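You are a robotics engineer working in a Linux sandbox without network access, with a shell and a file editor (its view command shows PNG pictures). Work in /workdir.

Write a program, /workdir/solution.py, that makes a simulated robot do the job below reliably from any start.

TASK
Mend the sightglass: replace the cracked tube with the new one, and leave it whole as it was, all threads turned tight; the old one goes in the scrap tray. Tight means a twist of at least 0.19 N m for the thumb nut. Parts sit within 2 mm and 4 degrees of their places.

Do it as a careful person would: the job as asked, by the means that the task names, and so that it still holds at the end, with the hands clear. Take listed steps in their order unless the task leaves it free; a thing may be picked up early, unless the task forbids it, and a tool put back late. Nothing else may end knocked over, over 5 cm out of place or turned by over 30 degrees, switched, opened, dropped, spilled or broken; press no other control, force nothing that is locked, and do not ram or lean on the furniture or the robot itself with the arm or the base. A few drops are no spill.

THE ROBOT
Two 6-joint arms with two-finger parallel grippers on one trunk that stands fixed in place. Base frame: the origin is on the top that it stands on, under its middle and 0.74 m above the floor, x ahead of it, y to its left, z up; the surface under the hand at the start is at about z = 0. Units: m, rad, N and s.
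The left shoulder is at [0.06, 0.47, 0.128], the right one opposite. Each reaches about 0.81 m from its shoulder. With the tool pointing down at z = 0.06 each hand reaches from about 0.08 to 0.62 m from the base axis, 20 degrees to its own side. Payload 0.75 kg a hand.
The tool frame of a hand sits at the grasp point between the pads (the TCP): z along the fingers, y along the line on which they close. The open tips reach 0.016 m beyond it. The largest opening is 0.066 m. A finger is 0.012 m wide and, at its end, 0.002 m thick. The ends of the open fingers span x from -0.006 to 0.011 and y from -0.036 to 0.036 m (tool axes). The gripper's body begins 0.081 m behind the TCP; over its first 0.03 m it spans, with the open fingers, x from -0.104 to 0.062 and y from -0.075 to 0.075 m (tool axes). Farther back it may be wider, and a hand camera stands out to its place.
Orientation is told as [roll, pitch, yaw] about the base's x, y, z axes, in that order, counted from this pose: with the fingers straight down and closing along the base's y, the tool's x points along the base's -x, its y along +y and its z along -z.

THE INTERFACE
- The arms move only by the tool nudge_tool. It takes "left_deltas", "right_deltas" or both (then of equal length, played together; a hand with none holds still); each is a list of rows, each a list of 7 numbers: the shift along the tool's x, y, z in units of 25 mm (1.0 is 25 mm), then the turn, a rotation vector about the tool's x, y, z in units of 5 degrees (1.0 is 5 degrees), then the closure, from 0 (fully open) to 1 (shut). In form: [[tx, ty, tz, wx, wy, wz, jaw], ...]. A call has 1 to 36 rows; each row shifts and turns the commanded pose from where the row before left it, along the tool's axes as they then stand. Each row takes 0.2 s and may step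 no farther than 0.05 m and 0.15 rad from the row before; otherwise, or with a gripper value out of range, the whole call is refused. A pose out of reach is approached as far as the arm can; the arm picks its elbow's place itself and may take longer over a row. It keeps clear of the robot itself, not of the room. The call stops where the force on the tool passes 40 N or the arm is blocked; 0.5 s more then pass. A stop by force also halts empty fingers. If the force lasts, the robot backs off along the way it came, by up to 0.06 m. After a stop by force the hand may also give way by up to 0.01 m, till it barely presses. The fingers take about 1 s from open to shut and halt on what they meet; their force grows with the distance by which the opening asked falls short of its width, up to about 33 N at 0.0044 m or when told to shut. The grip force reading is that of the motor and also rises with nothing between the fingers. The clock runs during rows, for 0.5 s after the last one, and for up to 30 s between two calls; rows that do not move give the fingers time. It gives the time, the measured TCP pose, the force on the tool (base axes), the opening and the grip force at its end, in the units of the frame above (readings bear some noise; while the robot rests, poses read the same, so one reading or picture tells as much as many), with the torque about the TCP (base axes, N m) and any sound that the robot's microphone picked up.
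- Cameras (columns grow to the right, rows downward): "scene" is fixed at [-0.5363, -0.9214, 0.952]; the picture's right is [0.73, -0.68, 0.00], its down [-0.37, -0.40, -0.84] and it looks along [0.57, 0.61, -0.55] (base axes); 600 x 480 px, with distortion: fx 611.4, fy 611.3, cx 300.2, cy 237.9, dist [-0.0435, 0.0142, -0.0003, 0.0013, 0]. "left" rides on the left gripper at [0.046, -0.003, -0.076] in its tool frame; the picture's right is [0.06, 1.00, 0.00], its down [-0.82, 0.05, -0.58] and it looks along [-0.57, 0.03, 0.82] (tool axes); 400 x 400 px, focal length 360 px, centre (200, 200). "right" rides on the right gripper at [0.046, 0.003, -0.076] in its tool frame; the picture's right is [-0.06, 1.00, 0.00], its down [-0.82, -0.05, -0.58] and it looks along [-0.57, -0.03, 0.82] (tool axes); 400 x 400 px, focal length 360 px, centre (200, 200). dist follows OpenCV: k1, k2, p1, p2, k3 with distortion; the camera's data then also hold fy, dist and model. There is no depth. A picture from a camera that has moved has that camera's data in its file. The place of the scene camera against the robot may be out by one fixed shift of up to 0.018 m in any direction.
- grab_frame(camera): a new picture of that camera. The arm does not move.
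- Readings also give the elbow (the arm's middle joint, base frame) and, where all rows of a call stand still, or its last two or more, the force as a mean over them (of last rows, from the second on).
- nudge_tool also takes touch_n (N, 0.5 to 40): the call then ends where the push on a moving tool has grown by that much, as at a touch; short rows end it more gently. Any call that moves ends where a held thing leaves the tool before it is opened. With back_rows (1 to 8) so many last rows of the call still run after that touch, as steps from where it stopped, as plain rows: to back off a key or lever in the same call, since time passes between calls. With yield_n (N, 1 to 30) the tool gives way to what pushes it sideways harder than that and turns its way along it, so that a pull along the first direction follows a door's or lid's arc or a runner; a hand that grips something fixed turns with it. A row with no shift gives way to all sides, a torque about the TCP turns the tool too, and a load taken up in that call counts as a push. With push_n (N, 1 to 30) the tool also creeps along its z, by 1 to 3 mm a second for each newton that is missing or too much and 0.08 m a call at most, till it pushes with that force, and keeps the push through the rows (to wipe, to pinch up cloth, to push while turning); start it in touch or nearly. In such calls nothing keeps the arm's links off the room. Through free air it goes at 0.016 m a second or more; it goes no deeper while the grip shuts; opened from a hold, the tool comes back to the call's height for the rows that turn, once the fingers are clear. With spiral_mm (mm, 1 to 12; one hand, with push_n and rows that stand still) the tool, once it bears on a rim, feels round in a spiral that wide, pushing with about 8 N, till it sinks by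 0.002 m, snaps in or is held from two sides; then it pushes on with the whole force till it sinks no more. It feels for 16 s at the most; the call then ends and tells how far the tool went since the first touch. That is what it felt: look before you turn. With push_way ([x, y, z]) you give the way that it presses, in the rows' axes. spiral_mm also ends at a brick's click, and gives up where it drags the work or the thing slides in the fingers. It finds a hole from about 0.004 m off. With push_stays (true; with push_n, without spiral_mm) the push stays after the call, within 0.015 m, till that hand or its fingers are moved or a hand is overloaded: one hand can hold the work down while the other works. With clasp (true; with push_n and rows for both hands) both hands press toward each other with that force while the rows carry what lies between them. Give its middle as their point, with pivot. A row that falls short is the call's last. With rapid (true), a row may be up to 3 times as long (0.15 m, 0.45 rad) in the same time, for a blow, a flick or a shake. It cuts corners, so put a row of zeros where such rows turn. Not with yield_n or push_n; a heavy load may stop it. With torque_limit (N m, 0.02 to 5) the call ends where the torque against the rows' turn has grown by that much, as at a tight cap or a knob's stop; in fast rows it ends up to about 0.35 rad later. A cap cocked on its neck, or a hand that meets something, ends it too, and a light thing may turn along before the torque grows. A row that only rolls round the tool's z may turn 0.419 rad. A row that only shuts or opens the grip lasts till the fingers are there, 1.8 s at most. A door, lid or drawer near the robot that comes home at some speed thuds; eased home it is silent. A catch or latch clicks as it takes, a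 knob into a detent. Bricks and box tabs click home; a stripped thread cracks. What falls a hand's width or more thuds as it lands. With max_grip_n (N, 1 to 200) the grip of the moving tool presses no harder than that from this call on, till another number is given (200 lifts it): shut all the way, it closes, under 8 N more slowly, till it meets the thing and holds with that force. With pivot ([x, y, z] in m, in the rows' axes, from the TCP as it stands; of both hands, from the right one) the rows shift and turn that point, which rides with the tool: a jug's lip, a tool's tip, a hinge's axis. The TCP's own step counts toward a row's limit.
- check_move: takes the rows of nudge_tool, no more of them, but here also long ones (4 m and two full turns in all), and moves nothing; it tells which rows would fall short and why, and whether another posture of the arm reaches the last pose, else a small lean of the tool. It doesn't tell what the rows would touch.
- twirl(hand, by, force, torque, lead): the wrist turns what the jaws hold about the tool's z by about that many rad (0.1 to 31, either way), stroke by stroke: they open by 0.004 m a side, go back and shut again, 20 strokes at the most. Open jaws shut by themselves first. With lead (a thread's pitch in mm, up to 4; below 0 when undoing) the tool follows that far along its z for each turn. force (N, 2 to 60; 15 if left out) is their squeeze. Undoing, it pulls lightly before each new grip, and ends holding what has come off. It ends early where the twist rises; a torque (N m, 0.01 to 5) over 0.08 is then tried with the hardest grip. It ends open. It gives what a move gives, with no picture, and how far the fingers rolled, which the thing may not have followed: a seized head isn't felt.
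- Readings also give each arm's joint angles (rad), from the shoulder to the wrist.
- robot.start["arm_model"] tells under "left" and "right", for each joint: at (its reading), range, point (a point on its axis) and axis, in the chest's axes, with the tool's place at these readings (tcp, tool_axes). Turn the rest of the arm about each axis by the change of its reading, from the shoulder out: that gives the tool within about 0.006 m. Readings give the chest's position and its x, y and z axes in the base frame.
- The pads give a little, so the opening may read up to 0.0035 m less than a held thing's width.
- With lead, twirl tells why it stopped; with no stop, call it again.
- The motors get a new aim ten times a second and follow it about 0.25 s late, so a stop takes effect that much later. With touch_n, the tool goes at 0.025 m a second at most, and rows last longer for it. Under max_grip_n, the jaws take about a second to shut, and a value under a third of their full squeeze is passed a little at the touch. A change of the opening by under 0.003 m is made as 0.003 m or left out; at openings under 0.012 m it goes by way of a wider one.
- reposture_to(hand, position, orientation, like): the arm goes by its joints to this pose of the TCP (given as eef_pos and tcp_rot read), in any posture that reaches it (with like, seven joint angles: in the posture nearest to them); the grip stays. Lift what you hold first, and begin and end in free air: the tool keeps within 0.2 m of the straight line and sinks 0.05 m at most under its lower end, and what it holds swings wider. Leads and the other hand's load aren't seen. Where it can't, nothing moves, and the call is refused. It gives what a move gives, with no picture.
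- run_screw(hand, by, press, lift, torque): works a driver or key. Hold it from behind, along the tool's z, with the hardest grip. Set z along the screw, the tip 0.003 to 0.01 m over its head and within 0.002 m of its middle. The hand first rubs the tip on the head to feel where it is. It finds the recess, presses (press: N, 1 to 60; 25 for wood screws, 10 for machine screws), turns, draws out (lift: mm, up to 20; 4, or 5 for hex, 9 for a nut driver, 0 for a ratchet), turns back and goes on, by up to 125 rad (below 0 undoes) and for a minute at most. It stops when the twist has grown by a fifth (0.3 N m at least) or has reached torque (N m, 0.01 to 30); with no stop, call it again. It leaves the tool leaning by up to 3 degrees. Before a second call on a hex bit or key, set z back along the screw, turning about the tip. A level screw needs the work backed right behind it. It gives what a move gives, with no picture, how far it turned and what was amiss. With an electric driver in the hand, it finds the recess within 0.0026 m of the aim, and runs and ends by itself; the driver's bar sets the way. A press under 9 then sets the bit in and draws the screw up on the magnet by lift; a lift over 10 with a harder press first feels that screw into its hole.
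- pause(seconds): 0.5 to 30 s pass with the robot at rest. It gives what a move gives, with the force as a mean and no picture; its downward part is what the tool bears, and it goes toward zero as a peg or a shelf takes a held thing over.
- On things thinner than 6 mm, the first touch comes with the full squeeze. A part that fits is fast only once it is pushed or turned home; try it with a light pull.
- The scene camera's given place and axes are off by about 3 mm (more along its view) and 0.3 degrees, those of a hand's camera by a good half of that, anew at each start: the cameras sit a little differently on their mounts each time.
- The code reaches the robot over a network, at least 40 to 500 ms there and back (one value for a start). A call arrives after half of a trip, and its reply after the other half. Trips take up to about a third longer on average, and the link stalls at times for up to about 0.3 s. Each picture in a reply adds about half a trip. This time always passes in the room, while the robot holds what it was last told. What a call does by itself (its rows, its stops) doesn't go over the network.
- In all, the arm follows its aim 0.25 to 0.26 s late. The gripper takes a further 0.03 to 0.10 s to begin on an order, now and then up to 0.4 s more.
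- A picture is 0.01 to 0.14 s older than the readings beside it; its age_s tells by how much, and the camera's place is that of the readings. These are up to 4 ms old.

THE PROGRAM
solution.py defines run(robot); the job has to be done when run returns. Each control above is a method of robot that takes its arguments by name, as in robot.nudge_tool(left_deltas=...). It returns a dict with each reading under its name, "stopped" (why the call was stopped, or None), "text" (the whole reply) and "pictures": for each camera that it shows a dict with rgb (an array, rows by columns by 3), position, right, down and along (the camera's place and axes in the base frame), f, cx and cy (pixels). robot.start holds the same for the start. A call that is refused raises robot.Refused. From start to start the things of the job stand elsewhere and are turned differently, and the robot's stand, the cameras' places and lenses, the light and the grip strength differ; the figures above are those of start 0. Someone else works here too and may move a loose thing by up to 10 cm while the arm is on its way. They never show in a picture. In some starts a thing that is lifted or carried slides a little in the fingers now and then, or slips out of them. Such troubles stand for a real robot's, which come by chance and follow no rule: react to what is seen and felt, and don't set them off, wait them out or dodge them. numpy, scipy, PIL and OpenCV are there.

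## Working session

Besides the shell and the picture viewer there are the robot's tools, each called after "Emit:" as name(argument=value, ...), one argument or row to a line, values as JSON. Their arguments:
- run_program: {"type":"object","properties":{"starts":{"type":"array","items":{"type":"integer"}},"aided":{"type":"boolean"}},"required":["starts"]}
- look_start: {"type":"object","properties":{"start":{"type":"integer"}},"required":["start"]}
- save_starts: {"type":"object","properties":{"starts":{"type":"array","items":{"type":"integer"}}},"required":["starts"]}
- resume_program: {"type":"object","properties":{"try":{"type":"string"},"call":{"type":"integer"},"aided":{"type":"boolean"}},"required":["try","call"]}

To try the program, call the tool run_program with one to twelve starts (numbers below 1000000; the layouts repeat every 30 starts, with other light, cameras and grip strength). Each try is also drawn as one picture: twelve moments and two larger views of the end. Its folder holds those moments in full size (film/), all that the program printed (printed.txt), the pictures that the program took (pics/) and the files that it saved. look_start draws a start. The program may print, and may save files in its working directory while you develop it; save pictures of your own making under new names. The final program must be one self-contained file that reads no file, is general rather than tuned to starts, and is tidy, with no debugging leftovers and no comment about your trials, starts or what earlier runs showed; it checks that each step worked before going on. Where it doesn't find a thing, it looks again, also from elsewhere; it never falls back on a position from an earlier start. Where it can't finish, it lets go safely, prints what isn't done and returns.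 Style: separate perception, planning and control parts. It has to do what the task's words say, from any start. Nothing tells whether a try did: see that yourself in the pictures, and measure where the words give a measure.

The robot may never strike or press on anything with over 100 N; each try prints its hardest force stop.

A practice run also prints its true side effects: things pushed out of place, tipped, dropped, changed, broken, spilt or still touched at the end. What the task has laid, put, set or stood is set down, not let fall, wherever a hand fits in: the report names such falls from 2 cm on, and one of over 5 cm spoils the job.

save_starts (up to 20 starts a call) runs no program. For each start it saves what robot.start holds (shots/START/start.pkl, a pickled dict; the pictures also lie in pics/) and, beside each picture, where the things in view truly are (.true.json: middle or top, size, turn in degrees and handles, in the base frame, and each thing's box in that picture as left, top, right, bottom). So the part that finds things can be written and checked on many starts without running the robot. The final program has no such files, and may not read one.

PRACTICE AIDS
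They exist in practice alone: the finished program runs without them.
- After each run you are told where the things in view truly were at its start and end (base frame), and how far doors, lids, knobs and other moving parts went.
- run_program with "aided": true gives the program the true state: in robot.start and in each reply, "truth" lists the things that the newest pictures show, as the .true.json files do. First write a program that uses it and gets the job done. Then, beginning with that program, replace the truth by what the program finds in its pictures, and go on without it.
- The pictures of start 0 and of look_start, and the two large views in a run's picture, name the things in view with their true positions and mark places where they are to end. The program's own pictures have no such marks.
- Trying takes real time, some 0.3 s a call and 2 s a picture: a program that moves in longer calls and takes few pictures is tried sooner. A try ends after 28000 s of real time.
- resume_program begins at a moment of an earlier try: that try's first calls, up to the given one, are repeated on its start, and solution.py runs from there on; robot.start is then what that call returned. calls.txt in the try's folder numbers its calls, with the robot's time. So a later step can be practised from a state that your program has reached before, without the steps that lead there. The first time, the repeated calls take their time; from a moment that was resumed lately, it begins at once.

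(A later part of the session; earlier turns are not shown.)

```bash
cd /workdir && cat src/50_arm.py
```

```text
# --------------------------------------------------------------------------------------
# Control: the arm's kinematics, its calibration and friction-aware motion
# --------------------------------------------------------------------------------------

class Dropped(Exception):
    """The hand has lost what it held."""


class Chain:
    """Nominal kinematics of one arm, from the robot's own description."""

    def __init__(self, model, chest):
        self.used = [k for k, axis in enumerate(model["axis"]) if np.linalg.norm(axis) > 0.5]
        axes = np.array(model["axis"])[self.used]
        self.axes = axes / np.linalg.norm(axes, axis=1)[:, None]
        self.points = np.array(model["point"])[self.used] + chest
        self.home = np.array(model["at"])[self.used]
        self.low, self.high = np.array(model["range"])[self.used].T
        self.tool = pose(np.add(model["tcp"], chest), orthonormal(model["tool_axes"]).T)
        self.shoulder = self.points[1]

    def frames(self, q):
        T, axes, points = np.eye(4), [], []
        for axis, point, angle in zip(self.axes, self.points, q - self.home):
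            axes.append(T[:3, :3] @ axis)
            points.append(apply(T, point))
            R = rot(axis * angle)
            T = T @ pose(point - R @ point, R)
        return T @ self.tool, np.array(axes), np.array(points)

    def forward(self, q):
        return self.frames(q)[0]

    def solve(self, goal, q, forward=None):
        """Joint angles near q that put the tool at goal, or None."""
        for _ in range(40):
            T, axes, points = self.frames(q)
            miss = gap(forward(q) if forward else T, goal)
            if np.abs(miss).max() < 1e-5:
                return q if np.all((q > self.low) & (q < self.high)) else None
            J = np.c_[np.cross(axes, T[:3, 3] - points), axes].T
            step = J.T @ np.linalg.solve(J @ J.T + 1e-6 * np.eye(6), miss)
            q = q + step * min(1.0, 0.4 / np.abs(step).max())
        return None


class Calibration:
    """Where the camera truly is at given joint readings, learnt from views of the stand.

    The unknowns are an offset for each joint, the sag of shoulder and elbow under their
    load, the camera's seat on the hand, and the place of the stand.
    """

    PRIOR = np.r_[np.array([1.2, 0.8, 0.8, 2.5, 2.5, 3.5]) * DEG, 0.02, 0.02,
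                  [1.0 * MM] * 3, [0.2 * DEG] * 3, 0.012, 0.012, 1.5 * DEG]
    SCATTER = spread(0.35 * MM, 0.1 * DEG)

    def __init__(self, chain, mount):
        self.chain, self.mount = chain, mount
        self.stand_guess = np.zeros(3)
        self.anchor = None
        self.x = np.zeros(len(self.PRIOR))
        self.sightings = []

    def own_camera(self, q, x):
        v = x * self.PRIOR
        points = self.chain.frames(q)[2]
        levers = np.linalg.norm(points[4, :2] - points[1:3, :2], axis=1) - (0.37, 0.3)
        offsets = v[:6] + np.r_[0, v[6:8] * levers, 0, 0, 0]
        return self.chain.forward(q + offsets) @ displaced(self.mount, v[8:14])

    def camera(self, q):
        """The camera's pose; with an anchor, in the frame in which the stand is there."""
        T = self.own_camera(q, self.x)
        return T if self.anchor is None else self.anchor @ inverse(self.own_stand(self.x)) @ T

    def roll_offset(self):
        return self.x[5] * self.PRIOR[5]

    def tool(self, q):
        return self.camera(q) @ inverse(self.mount)

    def own_stand(self, x):
        place = self.stand_guess + (x * self.PRIOR)[14:]
        return upright(place[0], place[1], 0, place[2])

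    def stand(self):
        return self.own_stand(self.x) if self.anchor is None else self.anchor

    def add(self, q, view):
        """Take in a view whose pose was fitted to the stand."""
        stand = self.stand()
        turn = np.kron(np.eye(2), stand[:3, :3])
        covariance = np.linalg.inv(turn.T @ view.information @ turn + np.eye(6))
        weight = np.linalg.inv(np.linalg.cholesky(covariance + np.diag(self.SCATTER ** 2)))
        self.sightings.append((q, inverse(stand) @ view.T, weight))
        trust = np.ones(len(self.sightings))
        for _ in range(3):
            self.x = least_squares(lambda x: np.r_[x, (self.misses(x) * trust[:, None]).ravel()],
                                   self.x, rounds=1)[0]
            trust = (1 + (self.misses(self.x) ** 2).sum(1) / 20) ** -0.5

    def misses(self, x):
        back = inverse(self.own_stand(x))
        return np.array([weight @ gap(seen, back @ self.own_camera(q, x))
                         for q, seen, weight in self.sightings])


class Hand:
    """One arm with its gripper and camera, commanded in true poses.

    A joint stands still until its aim leads it by the width of its friction band, so the
    aims that are sent lead each joint by that much in the way that it has to go.
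    """

    BAND = np.array([2.5, 17.0, 6.5, 2.5, 4.5, 4.0]) * MM
    SLACK = np.array([0.6, 1.5, 1.0, 2.0, 2.0, 3.0]) * MM
    SAG = np.array([0.0, 8.0, 0.0, 0.0, 0.0, 0.0]) * MM
    STIFFNESS = np.array([80.0, 85.0, 130.0, 15.0, 35.0, 10.0])
    DRAG = 4.0
    TORQUE_BIAS = np.array([0.0, 0.4, 0.15, 0.0, 0.0, 0.0])

    def __init__(self, robot, side):
        self.robot, self.side = robot, side
        start = robot.start
        self.chain = Chain(start["arm_model"][side], np.array(start["chest position"]))
        self.jaw = 0.0
        self.note(start)
        self.lead = np.zeros(6)
        self.pressing = False
        self.load = None
        picture = start["pictures"][side]
        self.given_mount = inverse(self.read_pose()) @ camera_pose(picture)
        self.calibration = Calibration(self.chain, self.given_mount)

    # ---- readings

    def note(self, reply):
        self.reply = reply
        q = np.array(self.reading("joint angles"))[self.chain.used]
        finer = self.chain.solve(self.read_pose(), q)
        self.q = finer if finer is not None and np.abs(finer - q).max() < 0.02 else q
        return reply

    def reading(self, name):
        return self.reply[f"{self.side}_{name}"]

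    def read_pose(self):
        R = Rotation.from_euler("xyz", self.reading("tcp_rot")).as_matrix()
        return pose(self.reading("eef_pos"), R @ FINGERS_DOWN)

    @property
    def T(self):
        return self.calibration.tool(self.q)

    @property
    def opening(self):
        return self.reading("width")

    def hull(self):
        """Points on the hand and on what it holds, in tool axes."""
        points = hand_hull(self.opening)
        return np.r_[points, apply(self.load.hold, self.load.shape.hull())] if self.load else points

    def felt_lead(self):
        """How far each joint's aim leads it, judged by the motors' torque."""
        _, axes, points = self.chain.frames(self.q)
        force = self.reply.get(f"{self.side}_mean force", self.reading("contact_force"))
        torque = np.r_[np.cross(axes[:3], points[4] - points[:3]) @ force,
                       axes[3:] @ self.reading("ft_torque")]
        return (self.TORQUE_BIAS - torque) / self.STIFFNESS

    # ---- pictures

    def picture(self):
        return self.robot.grab_frame(camera=self.side)["pictures"][self.side]

    def view(self, picture=None, spread=None):
        view = View(picture or self.picture(), self.calibration.camera(self.q), spread)
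        view.mask_fingers(self.T, self.opening)
        if self.load:
            self.load.T = self.T @ self.load.hold
        return view

    def find_mount(self, picture):
        """Learn the camera's seat on the hand from the fingers in a picture."""
        view = View(picture, self.given_mount, spread(1.6 * MM, 0.17 * DEG))
        fingers = [Body(fingers_shape(self.opening), np.eye(4))]
        align_roughly(view, fingers, view, 30, scales=(0.94, 0.97, 1.0, 1.03, 1.06))
        fit([view], fingers, anchors={view: self.given_mount})
        self.calibration.mount = view.T
        return fingers[0].support

    # ---- motion

    def joints_for(self, goal, q=None):
        return self.chain.solve(goal, self.q if q is None else q, self.calibration.tool)

    def aim(self, q, lead):
        return self.chain.forward(q + lead - self.SAG)

    def rows(self, aims):
        rows = []
        for a, b in zip(aims, aims[1:]):
            step = inverse(a) @ b
            rows.append([*(step[:3, 3] / 0.025).tolist(),
                         *(rotvec(step[:3, :3]) / (5 * DEG)).tolist(), float(self.jaw)])
        return rows

    def send(self, rows, **options):
        """Play rows; False if they were stopped or fell short."""
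        reply = self.note(self.robot.nudge_tool(**{f"{self.side}_deltas": rows}, **options))
        done = not reply["stopped"] and "out of reach" not in reply["text"]
        if not done:
            self.lead, self.pressing = self.felt_lead(), False
        if self.load and self.opening < self.load.width / 3:
            self.load = None
            raise Dropped
        return done

    def still(self, count):
        return [[0, 0, 0, 0, 0, 0, self.jaw]] * count

    def follow(self, path, rest=0, **options):
        """Go through joint positions, one for each row; False if the move was stopped."""
        q, lead = self.q, self.lead if self.pressing else np.clip(self.lead, -self.BAND, self.BAND)
        self.pressing = False
        needed = np.abs(np.array(path) - q).max(0) > self.SLACK
        aims = [self.aim(q, lead)]
        for target in path:
            lead = np.where(needed, np.sign(target - q) * self.BAND, lead - (target - q))
            q = target
            aims.append(self.aim(q, lead))
        rows = self.rows(aims) + self.still(rest)
        for k in range(0, len(rows), 36):
            if not self.send(rows[k:k + 36], **options):
                return False
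        self.lead = lead + q - self.q
        return True

    def bearing(self, T):
        return np.arctan2(*(T[:2, 3] - self.chain.points[0, :2])[::-1])

    def radius(self, T):
        return np.linalg.norm(T[:2, 3] - self.chain.points[0, :2])

    def roll_at(self, T):
        """About where the last joint stands with the hand at T."""
        return wrapped(heading(T) - self.bearing(T) - self.calibration.roll_offset())

    def stations(self, start, goal, step, turn):
        """Poses from start to goal, round the arm's base and the way that the wrist can turn."""
        base = self.chain.points[0] * (1, 1, 0)
        swing = wrapped(self.bearing(goal) - self.bearing(start))
        spin = self.roll_at(goal) - self.roll_at(start)
        swung = pose(base, rot((0, 0, -swing))) @ pose(-base) @ goal
        way = gap(start, displaced(swung, np.r_[0, 0, 0, 0, 0, -spin]))
        length = np.hypot(np.linalg.norm(way[:3]), swing * self.radius(start))
        n = int(np.ceil(max(length / step, np.hypot(spin + swing, np.linalg.norm(way[3:])) / turn, 1)))
        return [pose(base, rot((0, 0, swing * f))) @ pose(-base)
                @ displaced(displaced(start, way * f), np.r_[0, 0, 0, 0, 0, spin * f])
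                for f in np.arange(1, n + 1) / n]

    def through(self, goals, step=0.025, **options):
        start, q, path = self.T, self.q, []
        for goal in goals:
            for T in self.stations(start, goal, step, 0.131):
                q = self.joints_for(T, q)
                if q is None:
                    raise Unfinished(f"the {self.side} hand cannot reach {np.round(T[:3, 3], 3)}")
                path.append(q)
            start = goal
        return self.follow(path, **options)

    def move(self, goal, step=0.025, **options):
        return self.through([goal], step, **options)

    def reaches(self, T):
        """Whether the tool can stand at T with some room to spare in every joint."""
        seed = np.r_[-self.bearing(T), 0.0, 1.5, 0.0, 1.64, self.roll_at(T)]
        q = self.joints_for(T, seed)
        return q is not None and np.all(np.minimum(q - self.chain.low, self.chain.high - q) > 0.1)

    def keeps_clear(self, T):
        """Whether the robot would let the tool go down to T without meeting itself."""
        above = [at_height(end, max(0.2, T[2, 3])) for end in (self.T, T)]
        poses = [self.T, *self.stations(*above, 0.1, 0.7), raised(T, -4 * MM)]
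        return "short" not in self.robot.check_move(**{f"{self.side}_deltas": self.rows(poses)})["text"]

    def relax(self):
        """Take the aim back to where the arm is, so that it presses on nothing."""
        lead = self.lead if self.pressing else np.clip(self.lead, -self.BAND, self.BAND)
        self.lead, self.pressing = np.zeros(6), False
        self.send(self.rows([self.aim(self.q, lead), self.aim(self.q, self.lead)]))

    def roll(self, angle, step=0.415, rest=0, **options):
        """Turn the last joint to angle; False if the turn was stopped."""
        by = angle - self.q[5]
        n = int(np.ceil(abs(by) / step))
        rows = [[0, 0, 0, 0, 0, float(-by / n / (5 * DEG)), self.jaw]] * n
        return self.send(self.still(1) + rows + self.still(rest), **options)

    def descend(self, goal, within=0.6 * MM):
        """Come down on goal in stages, so that the joints keep their way while they correct."""
        for height in (14 * MM, 7 * MM, 3 * MM):
            if self.T[2, 3] > goal[2, 3] + height + 1 * MM:
                self.move(raised(goal, height), step=0.008, rest=2)
        self.move(goal, rest=3)
        for _ in range(5):
            miss = gap(self.T, goal)
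            if np.linalg.norm(miss[:2]) < within and abs(miss[2]) < 1.2 * MM:
                return True
            self.move(at_height(goal, self.T[2, 3]) if abs(miss[2]) < 1.2 * MM else goal, rest=3)
        return False

    def push(self):
        """The force with which the hand bears down, once it has been moving down."""
        return self.reply.get(f"{self.side}_mean force", self.reading("contact_force"))[2] - self.DRAG

    def press(self, goal, force, step=1.5 * MM):
        """Go down in short steps till the hand bears force (True) or is at goal (False)."""
        z = self.T[2, 3]
        while self.T[2, 3] > goal[2, 3] and z > goal[2, 3] - 8 * MM:
            z -= step
            self.move(at_height(goal, z), rest=2)
            self.pressing = True
            if self.push() > force:
                return True
        return False

    def grip(self, opening, **options):
        self.jaw = float(np.clip(1 - opening / JAW_TRAVEL, 0, 1))
        self.send([[0, 0, 0, 0, 0, 0, self.jaw]] * 2, **options)
        return self.opening
```

```bash
cd /workdir && cat src/60_skills.py src/70_job.py
```

```text
# --------------------------------------------------------------------------------------
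# Control: what a hand can do with the parts
# --------------------------------------------------------------------------------------

class Worker:
    """A hand at the bench."""

    STROKE = 2.85
    NUT_GRIP = 0.1885
    TIGHT = 0.38
    NUDGES = np.array([(0, 0), (0, 0), (1, 0), (-1, 0), (0, 1), (0, -1), (1, 1), (-1, -1), (1, -1), (-1, 1)])

    def __init__(self, hand, bench):
        self.hand, self.bench = hand, bench

    # ---- getting about

    def travel(self, goal):
        if not self.hand.through(route(self.bench, self.hand, goal), rest=2):
            raise Unfinished(f"the {self.hand.side} hand was stopped on its way")

    def withdraw(self):
        self.travel(pointing_down(self.hand.chain.points[0] * (1, 1, 0) + (0.17, 0, 0.33), 0))

    def best_grip(self, part, yaws, T=None, ignored=()):
        poses = [part.grip_pose(yaw, T) for yaw in yaws]
        return best_pose(self.bench, self.hand, poses, hand_hull(part.opening), part, *ignored)

    # ---- looking

    def calibrate(self, bodies_at, looks):
        """Look at the stand from several sides, to learn where the hand truly is."""
        hand, calibration = self.hand, self.hand.calibration
        for turn, z, back in looks:
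            stand, first = calibration.stand(), not calibration.sightings
            yaw = hand.bearing(stand) + turn
            self.travel(pointing_down(stand[:3, 3] + (0, 0, z) - back * direction(yaw), yaw))
            view = hand.view(spread=spread(0.015, 4 * DEG) if first else spread(0.004, 1.5 * DEG))
            bodies, expected = bodies_at(stand), view.T
            if first:
                align_roughly(view, bodies, view, 90, np.linspace(0.88, 1.12, 7), np.linspace(-0.12, 0.12, 7))
            else:
                align_roughly(view, bodies, view, 20)
            fit([view], bodies, 5.0, {view: expected})
            if support(bodies) > SURE:
                calibration.add(hand.q, view)
            elif first:
                return False
        return len(calibration.sightings) > len(looks) / 2

    def sight(self, glass, loose=(), picture=None):
        """Fit the glass to a picture; gives the shift from the bench's frame to the hand's.

        The parts named as loose may sit a little off their seats, and are moved to fit.
        """
        view = self.hand.view(picture, spread(0.7 * MM, 0.15 * DEG))
        expected, bodies = view.T, glass.bodies()
        for part in loose:
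            part.spread = spread((1.5 * MM, 1.5 * MM, 1.0 * MM), (0.5 * DEG, 0.5 * DEG, 0))
        fit([view], bodies, 5.0, screens=[self.hand.load] if self.hand.load else [])
        for part in loose:
            part.spread = None
        return expected @ inverse(view.T)

    def see_hold(self):
        """Find how the load sits in the fingers; gives the picture."""
        hand, part = self.hand, self.hand.load
        picture = hand.picture()
        view = View(picture, hand.calibration.mount)
        view.mask_fingers(np.eye(4), hand.opening)
        spin = 3 * DEG if part.shape is FLANGE else 0
        slid = Body(part.shape, part.hold, spread((4 * MM, 1 * MM, 4 * MM), (1 * DEG, 8 * DEG, spin)))
        fit([view], [slid], 8.0)
        firm = Body(part.shape, part.hold, spread((1 * MM, 1 * MM, 0.8 * MM), (0.4 * DEG, 0.4 * DEG, spin)))
        fit([view], [firm], 5.0)
        part.hold = slid.T if slid.support > firm.support + 0.03 else firm.T
        return picture

    def locate(self, part, reach):
        """Look for a part on the table within reach of where it was last seen."""
        places = grid(part.T[:3, 3] * (1, 1, 0), reach, 2 * MM)
        others = self.bench.without(part)
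        for body in find_standing([self.hand.view()], part.shape, places, others):
            if body.support > 0.4 and self.bench.clearance(body.T[None, :3, 3], part) > 0.005:
                part.T = body.T
                return True
        return False

    # ---- taking and putting

    def grasp(self, part, grip):
        """Come down on a part and shut the jaws; False if they do not hold it."""
        hand = self.hand
        hand.grip(part.opening)
        hand.descend(grip)
        if abs(hand.grip(0) - part.width) > 3 * MM:
            hand.grip(part.opening)
            hand.move(raised(hand.T, 0.05), step=0.01)
            return False
        part.hold = inverse(hand.T) @ part.T
        part.hold[1, 3] -= apply(part.hold, (0, 0, part.height - FINGER_TIP))[1] + part.offset[1]
        hand.load = part
        return True

    def take_from_table(self, part):
        hand = self.hand
        for _ in range(6):
            yaws = heading(part.T) + np.arange(3) * 120 * DEG if part.shape is FLANGE else ANY_YAW
            grip = self.best_grip(part, yaws)
            hand.jaw = 0.0
            self.travel(raised(grip, 0.07))
            before = part.T
            if not self.locate(part, 0.11):
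                raise Unfinished(f"the {part.name} is not to be found")
            if np.linalg.norm(part.T[:2, 3] - before[:2, 3]) < 0.01:
                yaw = heading(grip)
                if part.shape is FLANGE:
                    yaw += wrapped(heading(part.T) - yaw, 120 * DEG)
                if self.grasp(part, part.grip_pose(yaw)):
                    hand.move(raised(hand.T, 0.015), step=0.005)
                    return
        raise Unfinished(f"the {part.name} could not be taken")

    def draw_out(self, height):
        """Lift the load straight up, as long as it comes easily."""
        hand, start = self.hand, self.hand.T
        for z in np.arange(3, height / MM + 3, 3.5) * MM:
            hand.move(raised(start, z), rest=2)
            if hand.push() < -20:
                hand.pressing = True
                hand.relax()
                return False
        return True

    def grip_in_glass(self, glass, part, yaws):
        hand = self.hand
        for _ in range(3):
            grip = self.best_grip(part, yaws, ignored=[glass.tube, glass.upper_seal])
            hand.jaw = 0.0
            self.travel(raised(grip, 0.06))
            shift = self.sight(glass, [part])
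            part.T = shift @ part.T
            if self.grasp(part, part.grip_pose(heading(grip))):
                glass.remove(part)
                return
        raise Unfinished(f"the {part.name} could not be gripped")

    def take_from_glass(self, glass, part, yaws, depth):
        """Lift a part off the glass, where it is held by depth of overlap."""
        for _ in range(3):
            self.grip_in_glass(glass, part, yaws)
            if self.draw_out(depth):
                return
            self.release()
            glass.add(part)
        raise Unfinished(f"the {part.name} does not come off")

    def rock_out(self):
        """Tip the held tube over the edge of its foot, so that its seal lets go, and lift it."""
        hand = self.hand
        hand.press(raised(hand.T, -6 * MM), 7)
        start, edge = hand.T, pose((-0.022, 0, hand.load.height))
        for angle in (3, 6, 9):
            tipped = start @ edge @ pose(axes=rot((0, angle * DEG, 0))) @ inverse(edge)
            hand.move(raised(tipped, -2 * MM), rest=2)
            hand.pressing = True
            hand.press(raised(tipped, -6 * MM), 10)
        hand.relax()
        self.draw_out(0.014)
        hand.through([raised(start, 0.026), raised(start, 0.045)], step=0.005, rest=2)

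    def release(self):
        hand, part = self.hand, self.hand.load
        hand.relax()
        part.T, hand.load = hand.T @ part.hold, None
        hand.grip(part.opening)
        hand.move(raised(hand.T, 0.035), step=0.007)

    def holding_at(self, seat, yaw=None):
        """The tool's pose that has the load upright at seat, turned to yaw if it is round."""
        tool = inverse(self.hand.load.hold)
        turn = heading(seat) if yaw is None else yaw - heading(tool)
        return upright(*seat[:3, 3], turn) @ tool

    def set_down(self, spot, ignored=()):
        hand, part = self.hand, self.hand.load
        grip = self.best_grip(part, ANY_YAW, spot, ignored)
        self.travel(raised(grip, 0.04))
        self.see_hold()
        goal = self.holding_at(spot, heading(grip))
        hand.descend(raised(goal, 5 * MM), within=2 * MM)
        if not hand.press(raised(goal, -8 * MM), 4):
            raise Unfinished(f"the {part.name} meets no support")
        self.release()
        part.T = upright(*part.T[:2, 3], spot[2, 3], heading(part.T))

    def insert(self, glass, seat_of, yaws, depth, force, loose=(), above=0.012, within=2.5 * MM):
        """Put the load into the seat that seat_of gives; it first meets it depth higher up."""
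        hand, part = self.hand, self.hand.load
        grip = self.best_grip(part, yaws, seat_of(), [glass.tube, glass.upper_seal, glass.flange])
        self.travel(raised(grip, depth + above))
        for nudge in self.NUDGES:
            seat = self.sight(glass, loose, self.see_hold()) @ seat_of()
            seat[:2, 3] += nudge * 1.3 * MM
            yaw = heading(grip)
            if part.shape is FLANGE:
                turn = heading(self.holding_at(seat)) - yaw
                yaw += wrapped(turn, 120 * DEG)
            goal = self.holding_at(seat, yaw)
            hand.descend(raised(goal, depth + 3 * MM))
            hand.press(raised(goal, -3 * MM), force)
            if hand.T[2, 3] < goal[2, 3] + within:
                return goal
            hand.move(raised(goal, depth + 0.012), step=0.004, rest=2)
        raise Unfinished(f"the {part.name} does not go into its seat")

    # ---- threads

    def centre_on(self, place):
        hand = self.hand
        goal = pointing_down(place, heading(hand.T))
        if np.linalg.norm(gap(hand.T, goal)[:3] * (1, 1, 0.8)) > 1.3 * MM or tilt(hand.T) > DEG:
            hand.move(goal, rest=2)
            hand.relax()

    def swing_back(self, nut, place, angle):
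        """Let go of a nut and roll the hand back to angle."""
        self.hand.jaw = 1 - nut.opening / JAW_TRAVEL
        self.hand.roll(angle)
        self.centre_on(place)

    def reach_nut(self, glass, nut, roll):
        """Bring the open fingers round a nut on its rod; gives the place of the TCP."""
        hand = self.hand
        grip = at_height(nut.grip_pose(hand.bearing(nut.T) + roll), self.NUT_GRIP)
        hand.jaw = 1 - nut.opening / JAW_TRAVEL
        self.travel(raised(grip, 0.03))
        place = apply(self.sight(glass), grip[:3, 3])
        hand.descend(pointing_down(place, heading(grip)), within=MM)
        hand.relax()
        return place

    def unscrew(self, glass, nut):
        hand = self.hand
        place, turned = self.reach_nut(glass, nut, 0.0), 0.0
        for _ in range(12):
            self.swing_back(nut, place, -self.STROKE)
            hand.jaw, before = 1.0, hand.q[5]
            hand.roll(self.STROKE)
            if abs(hand.opening - nut.width) > 3 * MM:
                break
            turned += hand.q[5] - before
            if turned > 6.2 * 2 * np.pi:
                nut.hold = inverse(hand.T) @ pose(place + (0, 0, THREAD_START - self.NUT_GRIP))
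                if self.draw_out(ROD_TOP - THREAD_START + 3 * MM):
                    hand.load = nut
                    glass.remove(nut)
                    return
        raise Unfinished("a thumb nut does not come off")

    def twist(self):
        """Turn a gripped nut on in small steps; True once it resists enough."""
        hand, felt = self.hand, [0.0]
        while hand.q[5] > -2.95 and (len(felt) < 8 or felt[-1] > 0.15) and len(felt) < 24:
            hand.send([[0, 0, 0, 0, 0, 0.055 / (5 * DEG), 1.0]] + hand.still(1))
            felt.append(hand.reading("ft_torque")[2])
            if np.mean(felt[-2:]) > self.TIGHT - 0.02:
                return True
        return False

    def screw(self, nut, place):
        """Turn a nut down till it is tight; gives the number of turns."""
        hand, turned = self.hand, 0.0
        for _ in range(14):
            self.swing_back(nut, place, self.STROKE)
            hand.jaw, before = 1.0, hand.q[5]
            step = 0.415 if turned < 4.2 * 2 * np.pi else 0.2
            tight = not hand.roll(-self.STROKE, step, torque_limit=0.15) and self.twist()
            turned += before - hand.q[5]
            if tight:
                return turned / (2 * np.pi)
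        raise Unfinished("a thumb nut does not come tight")

    def leave_nut(self, nut):
        hand = self.hand
        hand.send([[0, 0, 0, 0, 0, -0.03 / (5 * DEG), 1.0]])
        hand.grip(nut.opening)
        hand.move(raised(hand.T, 0.03), step=0.007)


# --------------------------------------------------------------------------------------
# The job
# --------------------------------------------------------------------------------------

class Job:
    NEAR_LOOKS = [(0.6, 0.29, 0.05), (1.4, 0.25, 0.035), (0.6, 0.22, 0.02),
                  (-0.3, 0.27, 0.045), (-1.2, 0.24, 0.03), (0.0, 0.215, 0.015)]

    def __init__(self, robot):
        self.robot = robot
        hands = Hand(robot, "left"), Hand(robot, "right")
        self.bench = Bench(hands)
        self.left, self.right = (Worker(hand, self.bench) for hand in hands)
        self.scene_pose = None

    def steps(self):
        return [self.survey, self.take_nuts_off, self.take_flange_off, self.take_seal_off,
                self.take_tube_out, self.put_tube_in, self.put_seal_on, self.put_flange_on,
                self.put_nuts_on, self.scrap_tube]

    def scene(self):
        return View(self.robot.grab_frame(camera="scene")["pictures"]["scene"], self.scene_pose)

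    def survey(self):
        hand, bench = self.left.hand, self.bench
        scene = View(self.robot.start["pictures"]["scene"])
        places = np.concatenate([grid(p, 0.05, 0.004) for p in coloured_places(scene, (18, 48), 0.1)])
        stand = search([scene], lambda T: Glass(T).bodies(), places, yaws(0, 360, 5))[0][1]
        self.leaflet = Body(LEAFLET, search([scene], lambda T: [Body(LEAFLET, T)], grid((0.45, 0.2, 0), (0.2, 0.4), 0.008),
                                            yaws(-150, -29, 4), blur=2.0)[0][1])
        self.tray = Body(TRAY, search([scene], lambda T: [Body(TRAY, T)], grid(coloured_places(scene, (-20, 15), 0.02)[0], 0.06, 0.004),
                                      yaws(0, 180, 6))[0][1])
        bench.things += [self.leaflet, self.tray]
        for worker in (self.left, self.right):
            worker.hand.find_mount(self.robot.start["pictures"][worker.hand.side])
        if self.right.hand.T[1, 3] > -0.35:
            self.right.withdraw()
        hand.calibration.stand_guess = np.r_[stand[:2, 3], heading(stand)]
        if not self.left.calibrate(lambda T: Glass(T).bodies(), self.NEAR_LOOKS):
            raise Unfinished("the sight glass is not to be found")
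        hand.calibration.anchor = hand.calibration.stand()
        self.glass = Glass(hand.calibration.anchor)
        change = self.glass.stand.T @ inverse(stand)
        for item in (scene, self.leaflet, self.tray):
            item.T = change @ item.T
        self.scene_pose = scene.T
        bench.things += self.glass.bodies()
        views = []
        base = hand.chain.points[0] * (1, 1, 0)
        for bearing in np.array([-125, -70, -15]) * DEG:
            self.left.travel(pointing_down(base + 0.13 * direction(bearing) + (0, 0, 0.31), bearing))
            views.append(hand.view())
        tube = find_standing(views, NEW_TUBE, grid((0.15, 0.25, 0), (0.3, 0.35), 0.003), bench.things)[0]
        self.new_tube = Part("new tube", NEW_TUBE, tube.T)
        bench.things.append(self.new_tube)
        bench.bare_within = bare_table([scene, self.scene(), *views], bench.things, stand[:3, 3])

    def park(self, hands=None, near=None):
        hand = self.left.hand
        if near is None:
            near = hand.chain.points[0] + 0.25 * direction(hand.bearing(self.glass.stand.T))
        self.left.set_down(parking_spot(self.bench, hands or [hand], hand.load, near))

    def take_nuts_off(self):
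        for nut in self.glass.nuts:
            self.left.unscrew(self.glass, nut)
            self.park()

    def take_flange_off(self):
        glass = self.glass
        self.left.take_from_glass(glass, glass.flange, glass.rod_yaws, 0.021)
        self.park()

    def take_seal_off(self):
        glass = self.glass
        self.left.take_from_glass(glass, glass.upper_seal, ANY_YAW, 0.01)
        self.park()

    def take_tube_out(self):
        glass, left = self.glass, self.left
        self.old_tube = glass.tube
        left.grip_in_glass(glass, glass.tube, glass.rod_yaws)
        for _ in range(5):
            left.rock_out()
            if not seal_clings(left.hand.view(left.see_hold()), self.old_tube):
                break
            left.insert(glass, lambda: raised(glass.stand.T, TUBE_SEAT), glass.rod_yaws, 0.012, 7, above=0.03)
        else:
            raise Unfinished("the lower seal clings to the cracked tube")
        self.park([self.left.hand, self.right.hand], self.tray.T[:3, 3])
        yaw = heading(left.hand.T)
        left.hand.jaw = 0.0
        left.travel(pointing_down(glass.stand.T[:3, 3] + (0, 0, 0.2) - 0.02 * direction(yaw), yaw))
        left.sight(glass, [glass.lower_seal])

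    def put_tube_in(self):
        glass, left = self.glass, self.left
        left.take_from_table(self.new_tube)
        left.insert(glass, lambda: at_height(glass.lower_seal.T, TUBE_SEAT), glass.rod_yaws, 0.008, 10,
                    [glass.lower_seal], above=0.04)
        left.release()
        glass.tube = self.new_tube
        glass.add(glass.tube)

    def put_seal_on(self):
        glass, left = self.glass, self.left
        left.take_from_table(glass.upper_seal)
        left.insert(glass, lambda: pose(apply(glass.tube.T, (0, 0, UPPER_SEAL_SEAT - TUBE_SEAT))), ANY_YAW, 0.008, 5,
                    [glass.tube], above=0.025, within=3.5 * MM)
        left.release()
        glass.add(glass.upper_seal)

    def put_flange_on(self):
        glass, left = self.glass, self.left
        left.take_from_table(glass.flange)
        left.insert(glass, lambda: raised(glass.stand.T, FLANGE_SEAT), glass.rod_yaws, 0.019, 10)
        left.release()
        glass.flange.T = raised(glass.stand.T, FLANGE_SEAT)
        glass.add(glass.flange)

    def put_nuts_on(self):
        glass, left = self.glass, self.left
        for k, nut in enumerate(glass.nuts):
            left.take_from_table(nut)
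            goal = left.insert(glass, lambda: glass.on_rod(k, THREAD_START), ANY_YAW, 0.008, 9)
            place = at_height(goal @ nut.hold, left.NUT_GRIP)[:3, 3]
            left.hand.relax()
            left.hand.load = None
            left.screw(nut, place)
            left.leave_nut(nut)
            nut.T = glass.on_rod(k, NUT_SEAT)
            glass.add(nut)

    def scrap_tube(self):
        pass
```

```bash
cd /workdir && cat dev/devtools.py dev/trace.py dev/off.py dev/after.sh dev/mont.py dev/layouts.py; ls runs | tail -15
```

```text
# ---------------- dev tools ----------------
import pickle, json, sys, os, time
np.set_printoptions(precision=2, suppress=True, linewidth=220)
class Log:
    def __init__(s,robot,replay=None):
        s._r=robot; s.start=robot.start; s.Refused=robot.Refused; s.n=0; s.t=0; s.old=[]
        if replay:
            L=readlog('/workdir/runs/'+replay[0]); s.start=L[0][2]; s.old=L[1:replay[1]+1]
        s.truth=s.start.get('truth')
        s._f=open('log.pkl','wb'); s.note('start',{},s.start)
    def note(s,name,k,r):
        pickle.dump((name,k,r),s._f); s._f.flush()
    def __getattr__(s,name):
        def f(**k):
            if s.n<len(s.old):
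                n0,k0,r=s.old[s.n]
                if n0!=name: raise RuntimeError('replay differs at %d: %s %s'%(s.n+1,n0,name))
            else:
                try: r=getattr(s._r,name)(**k)
                except s.Refused as e: r=dict(refused=str(e))
            s.n+=1; s.note(name,k,r)
            if 'refused' in r: raise s.Refused(r['refused'])
            s.truth=r.get('truth',s.truth); s.t=r.get('t',s.t); return r
        return f
def readlog(d):
    f=open(d+'/log.pkl','rb'); o=[]
    while True:
        try: o.append(pickle.load(f))
        except EOFError: return o
_out=None; _log=None
def say(*a):
    global _out
    if _out is None: _out=open('say.txt','w')
    print('[%s]'%(_log.n if _log else ''),*a,file=_out,flush=True)
def extra(r): return [l for l in r['text'].split('\n') if not l.startswith(('left_','right_','t:','chest','left joints','right joints'))]
def show(h,tag='',goal=None):
    r=h.reply; T=h.T
    say(tag,'t',r['t'],'p',T[:3,3]*1e3,'yaw %.1f tilt %.1f'%(heading(T)/DEG,tilt(T)/DEG),'' if goal is None else 'miss %s'%(gap(goal,T)*np.r_[[1e3]*3,[1/DEG]*3]),'w',h.opening,'g',h.reading('grasp_force'),'F',h.reading('contact_force'),'T',h.reading('ft_torque'),r['stopped'] or '',extra(r) or '')
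def truths(log,names=('nut','flange','seal','tube')):
    return '; '.join('%s %s y%s t%s'%(t['name'],t['centre'],t['yaw'],t['tilt']) for t in log.truth if any(n in t['name'] for n in names) and 'centre' in t)
def overlay(view,bodies,sc=1.5):
    im=cv2.resize(view.rgb,None,fx=sc,fy=sc,interpolation=cv2.INTER_CUBIC); im=(255*(im/255.)**0.7).astype(np.uint8)
    for b in bodies:
        o=Outline(view,b,bodies)
        if not len(o.own): continue
        o.search(5); w=o.match(1.0)[1]
        for u,k in zip(o.pixels,w): cv2.circle(im,tuple(np.round((u+.5)*sc-.5).astype(int).tolist()),1,(0,255,0) if k>.5 else (255,0,0),-1)
    return im
def save(ims,path,cols=3):
    h=max(i.shape[0] for i in ims);w=max(i.shape[1] for i in ims); W=np.zeros((h*((len(ims)+cols-1)//cols),w*min(cols,len(ims)),3),np.uint8)
    for k,i in enumerate(ims): W[k//cols*h:k//cols*h+i.shape[0],k%cols*w:k%cols*w+i.shape[1]]=i
    cv2.imwrite(path,W[...,::-1])
class _P(pickle.Pickler):
    def persistent_id(s,o):
        if isinstance(o,Log): return ('robot',)
        if isinstance(o,type) and globals().get(o.__name__) is o and o.__module__==Log.__module__: return ('g',o.__name__)
        if isinstance(o,(Shape,)) or type(o).__name__=='Kind':
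            for n,v in list(globals().items()):
                if v is o: return ('g',n)
class _U(pickle.Unpickler):
    def persistent_load(s,p): return s.robot if p[0]=='robot' else globals()[p[1]]
def checkpoint(robot,state,tag=''):
    _P(open('ck_%d.pkl'%robot.n,'wb')).dump((robot.start,state)); say('CHECKPOINT',robot.n,tag)
def restore(robot,run,n):
    u=_U(open('/workdir/runs/%s/ck_%d.pkl'%(run,n),'rb')); u.robot=robot; start,state=u.load()
    if robot is not None: robot.start=start; robot.n=n
    return state

# ---- tracing wrappers (dev only)
_fit=fit; _nfit=[0]; SAVE=True
def fit(views,bodies,blur=4.0,anchors=None,screens=()):
    before={i:(anchors or {}).get(i,i.T) for i in [*views,*bodies] if i.spread is not None}
    _fit(views,bodies,blur,anchors,screens)
    if _log is None: return
    import inspect
    say('  fit',inspect.stack()[1].function,' '.join('%s:%.2f/%d'%(getattr(b,'name','b')[:7].replace(' ','_'),b.support,b.points) for b in bodies if b.points),*[('view' if isinstance(i,View) else 'body')+str(gap(T,i.T)*np.r_[[1e3]*3,[1/DEG]*3]) for i,T in before.items()])
    if SAVE:
        _nfit[0]+=1; os.makedirs('fits',exist_ok=True)
        im=cv2.resize(views[0].rgb,None,fx=1.25,fy=1.25,interpolation=cv2.INTER_CUBIC); im=(255*(im/255.)**0.7).astype(np.uint8)
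        for b in bodies:
            o=Outline(views[0],b,[*bodies,*screens])
            if not len(o.own): continue
            o.search(5)
            for u,k in zip(o.pixels,o.match(1.0)[1]): cv2.circle(im,tuple(np.round((u+.5)*1.25-.5).astype(int).tolist()),1,(0,255,0) if k>.5 else (255,0,0),-1)
        cv2.putText(im,'%d %s'%(_log.n,inspect.stack()[1].function),(5,15),0,0.5,(255,255,0))
        cv2.imwrite('fits/%04d_%03d.jpg'%(_log.n,_nfit[0]),im[...,::-1])
_send=Hand.send
def _traced_send(self,rows,**o):
    ok=_send(self,rows,**o); r=self.reply
    e=[x for x in extra(r) if x.strip() and not x.startswith('stopped in row')]
    if e or (r['stopped'] and 'torque grew' not in r['stopped']): say('  !!',r['stopped'] or '',e)
    return ok
Hand.send=_traced_send
def _wrap(cls,name,fmt=None):
    f=getattr(cls,name)
    def g(self,*a,**k):
        r=f(self,*a,**k)
        if _log is not None:
            h=self if isinstance(self,Hand) else self.hand
            part=[x.name for x in a if isinstance(x,Part)]
            goal=[x for x in a if isinstance(x,np.ndarray) and x.shape==(4,4)]
            say(name,part or '', r if isinstance(r,(bool,float,np.bool_)) else '','t%.0f'%h.reply['t'],'p',h.T[:3,3]*1e3,'yaw%.0f'%(heading(h.T)/DEG),('miss %s'%(gap(goal[0],h.T)*np.r_[[1e3]*3,[1/DEG]*3])) if goal and cls is Hand else '','w%.1f'%(h.opening*1e3),'Fz%.0f'%h.reading('contact_force')[2],'Tz%.2f'%h.reading('ft_torque')[2],tr(h.load or (a[0] if a and isinstance(a[0],Part) else None),h))
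        return r
    setattr(cls,name,g)
def tr(part,h):
    if part is None or not _log.truth: return ''
    c=(h.T@part.hold if h.load is part else part.T)[:3,3]; nm=part.name.replace('upper ','rubber ').replace('lower ','rubber ')
    L=[t for t in _log.truth if t['name']==nm and 'centre' in t]
    if not L: return ''
    t=min(L,key=lambda t:np.linalg.norm(t['centre']-c)); return 'TRUE %s foot %s tilt %s'%(t['centre'][:2],t['foot_top_z'][0],t['tilt'])
for n in ('descend','press'): _wrap(Hand,n)
for n in ('grasp','draw_out','release','twist','screw','unscrew','locate','insert','set_down'): _wrap(Worker,n)
def drive(robot,resume=None,until=99):
    global _log
    robot=_log=Log(robot)
    if resume: job,k0=restore(robot,*resume)
    else: job,k0=Job(robot),0
    for k,step in enumerate(job.steps()):
        if k0<=k<=until:
            say('=====',step.__name__); step(); checkpoint(robot,(job,k+1),step.__name__)
    return job
import sys; sys.path.insert(0,'/workdir/dev')
from lib import *
def views_of(h,run,lo=0,hi=10**9,side='left'):
    L=readlog('/workdir/runs/'+run); out={}
    for k,(n,a,r) in enumerate(L):
        if f'{side}_eef_pos' in r: h.note(r)
        if n=='grab_frame' and lo<=k<=hi and side in r['pictures']:
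            v=h.view(r['pictures'][side],spread(0.002,0.5*DEG)); v.tool=h.T; v.opening=h.opening; out[k]=v
    return out
def dims(items,build,D,free,sigmas=(4,2.5,1.5,1,1)):
    """items: (view,[(name,T)]) ; build(D)->{name:Shape}"""
    D=dict(D)
    for s in sigmas:
        sh=build(D); J=[];R=[];W=[]
        shs=[build({**D,k:D[k]+1e-7}) for k in free]
        for v,bl in items:
            B=[Body(sh[n],T) for n,T in bl]
            if v.spread is not None and s<=2.5: fit([v],B,1.0)
            for b,(n,T) in zip(B,bl):
                o=Outline(v,b,B)
                if not len(o.own): continue
                o.search(int(3*s)+2); miss,trust,slope,pts=o.match(s)
                eye=apply(inverse(T),v.T[:3,3]); step=np.clip(5.0*np.linalg.norm(T[:3,3]-v.T[:3,3])/v.focal[0],0.8*MM,8*MM)
                own=b.shape.edges(eye,step)[0]; idx=[np.abs(own-p).sum(1).argmin() for p in o.own]
                cols=[]
                for s2 in shs:
                    e=s2[n].edges(eye,step)[0]
                    cols.append((((e-own)[idx]/1e-7)@T[:3,:3].T*slope).sum(1) if len(e)==len(own) else 0*miss)
                J.append(np.array(cols).T);R.append(miss);W.append(trust)
        J,R,W=map(np.concatenate,(J,R,W)); H=J.T@(J*W[:,None])+np.eye(len(free))*1e5
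        d=np.linalg.solve(H,J.T@(W*R))
        for k,x in zip(free,d): D[k]+=x
    print({k:round(D[k]*1e3,2) for k in free},'sd',np.sqrt(np.diag(np.linalg.inv(H)))*1e3,'rms',np.sqrt((W*R*R).sum()/W.sum()),W.mean())
    return D
#!/bin/bash
# after.sh N : say lines after call N of the newest run
d=$(ls -d /workdir/runs/*/ | tail -1); echo $d; awk -v n=$1 '{k=substr($1,2)+0; if(k>n) print}' $d/say.txt | cut -c1-${2:-230}
import sys
from PIL import Image
def mont(files,out,cols=3,scale=1.5):
    ims=[Image.open(f).convert('RGB') for f in files]
    ims=[i.resize((int(i.width*scale),int(i.height*scale)),Image.BICUBIC) for i in ims]
    w=max(i.width for i in ims);h=max(i.height for i in ims)
    W=Image.new('RGB',(w*min(cols,len(ims)),h*((len(ims)+cols-1)//cols)))
    for k,i in enumerate(ims): W.paste(i,((k%cols)*w,(k//cols)*h))
    W.save(out)
if __name__=='__main__':
    mont(sys.argv[4:],sys.argv[1],int(sys.argv[2]),float(sys.argv[3]))
import json,pickle,numpy as np
def layout(s):
    T={}
    for c in ('left','right','scene'):
        for t in json.load(open(f'/workdir/shots/{s}/pics/000_{c}.true.json'))['things']: T[t['name']]=t
    g=lambda n: ((T[n].get('centre') or T[n]['top'])[:2]+[T[n]['yaw']]) if n in T else None
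    return dict(S=g('top flange') or g('cracked tube'),N=g('new tube'),T=g('scrap tray'),L=g('leaflet'))
if __name__=='__main__':
  np.set_printoptions(precision=2,suppress=True)
  for s in range(30):
    st=pickle.load(open(f'/workdir/shots/{s}/start.pkl','rb')); l=layout(s)
    print(s,l['S'] and l['S'][:2],'N',l['N'] and l['N'][:2],'T',l['T'],'L',l['L'],np.array(st['left_eef_pos']),np.array(st['right_eef_pos'][:2]))
025_start5
025_start9
026_start3
027_start2
028_start2
029_start2
030_start2
031_start2
032_start2
033_start2
034_start2
035_start2
036_start2
037_start2
038_start2
```

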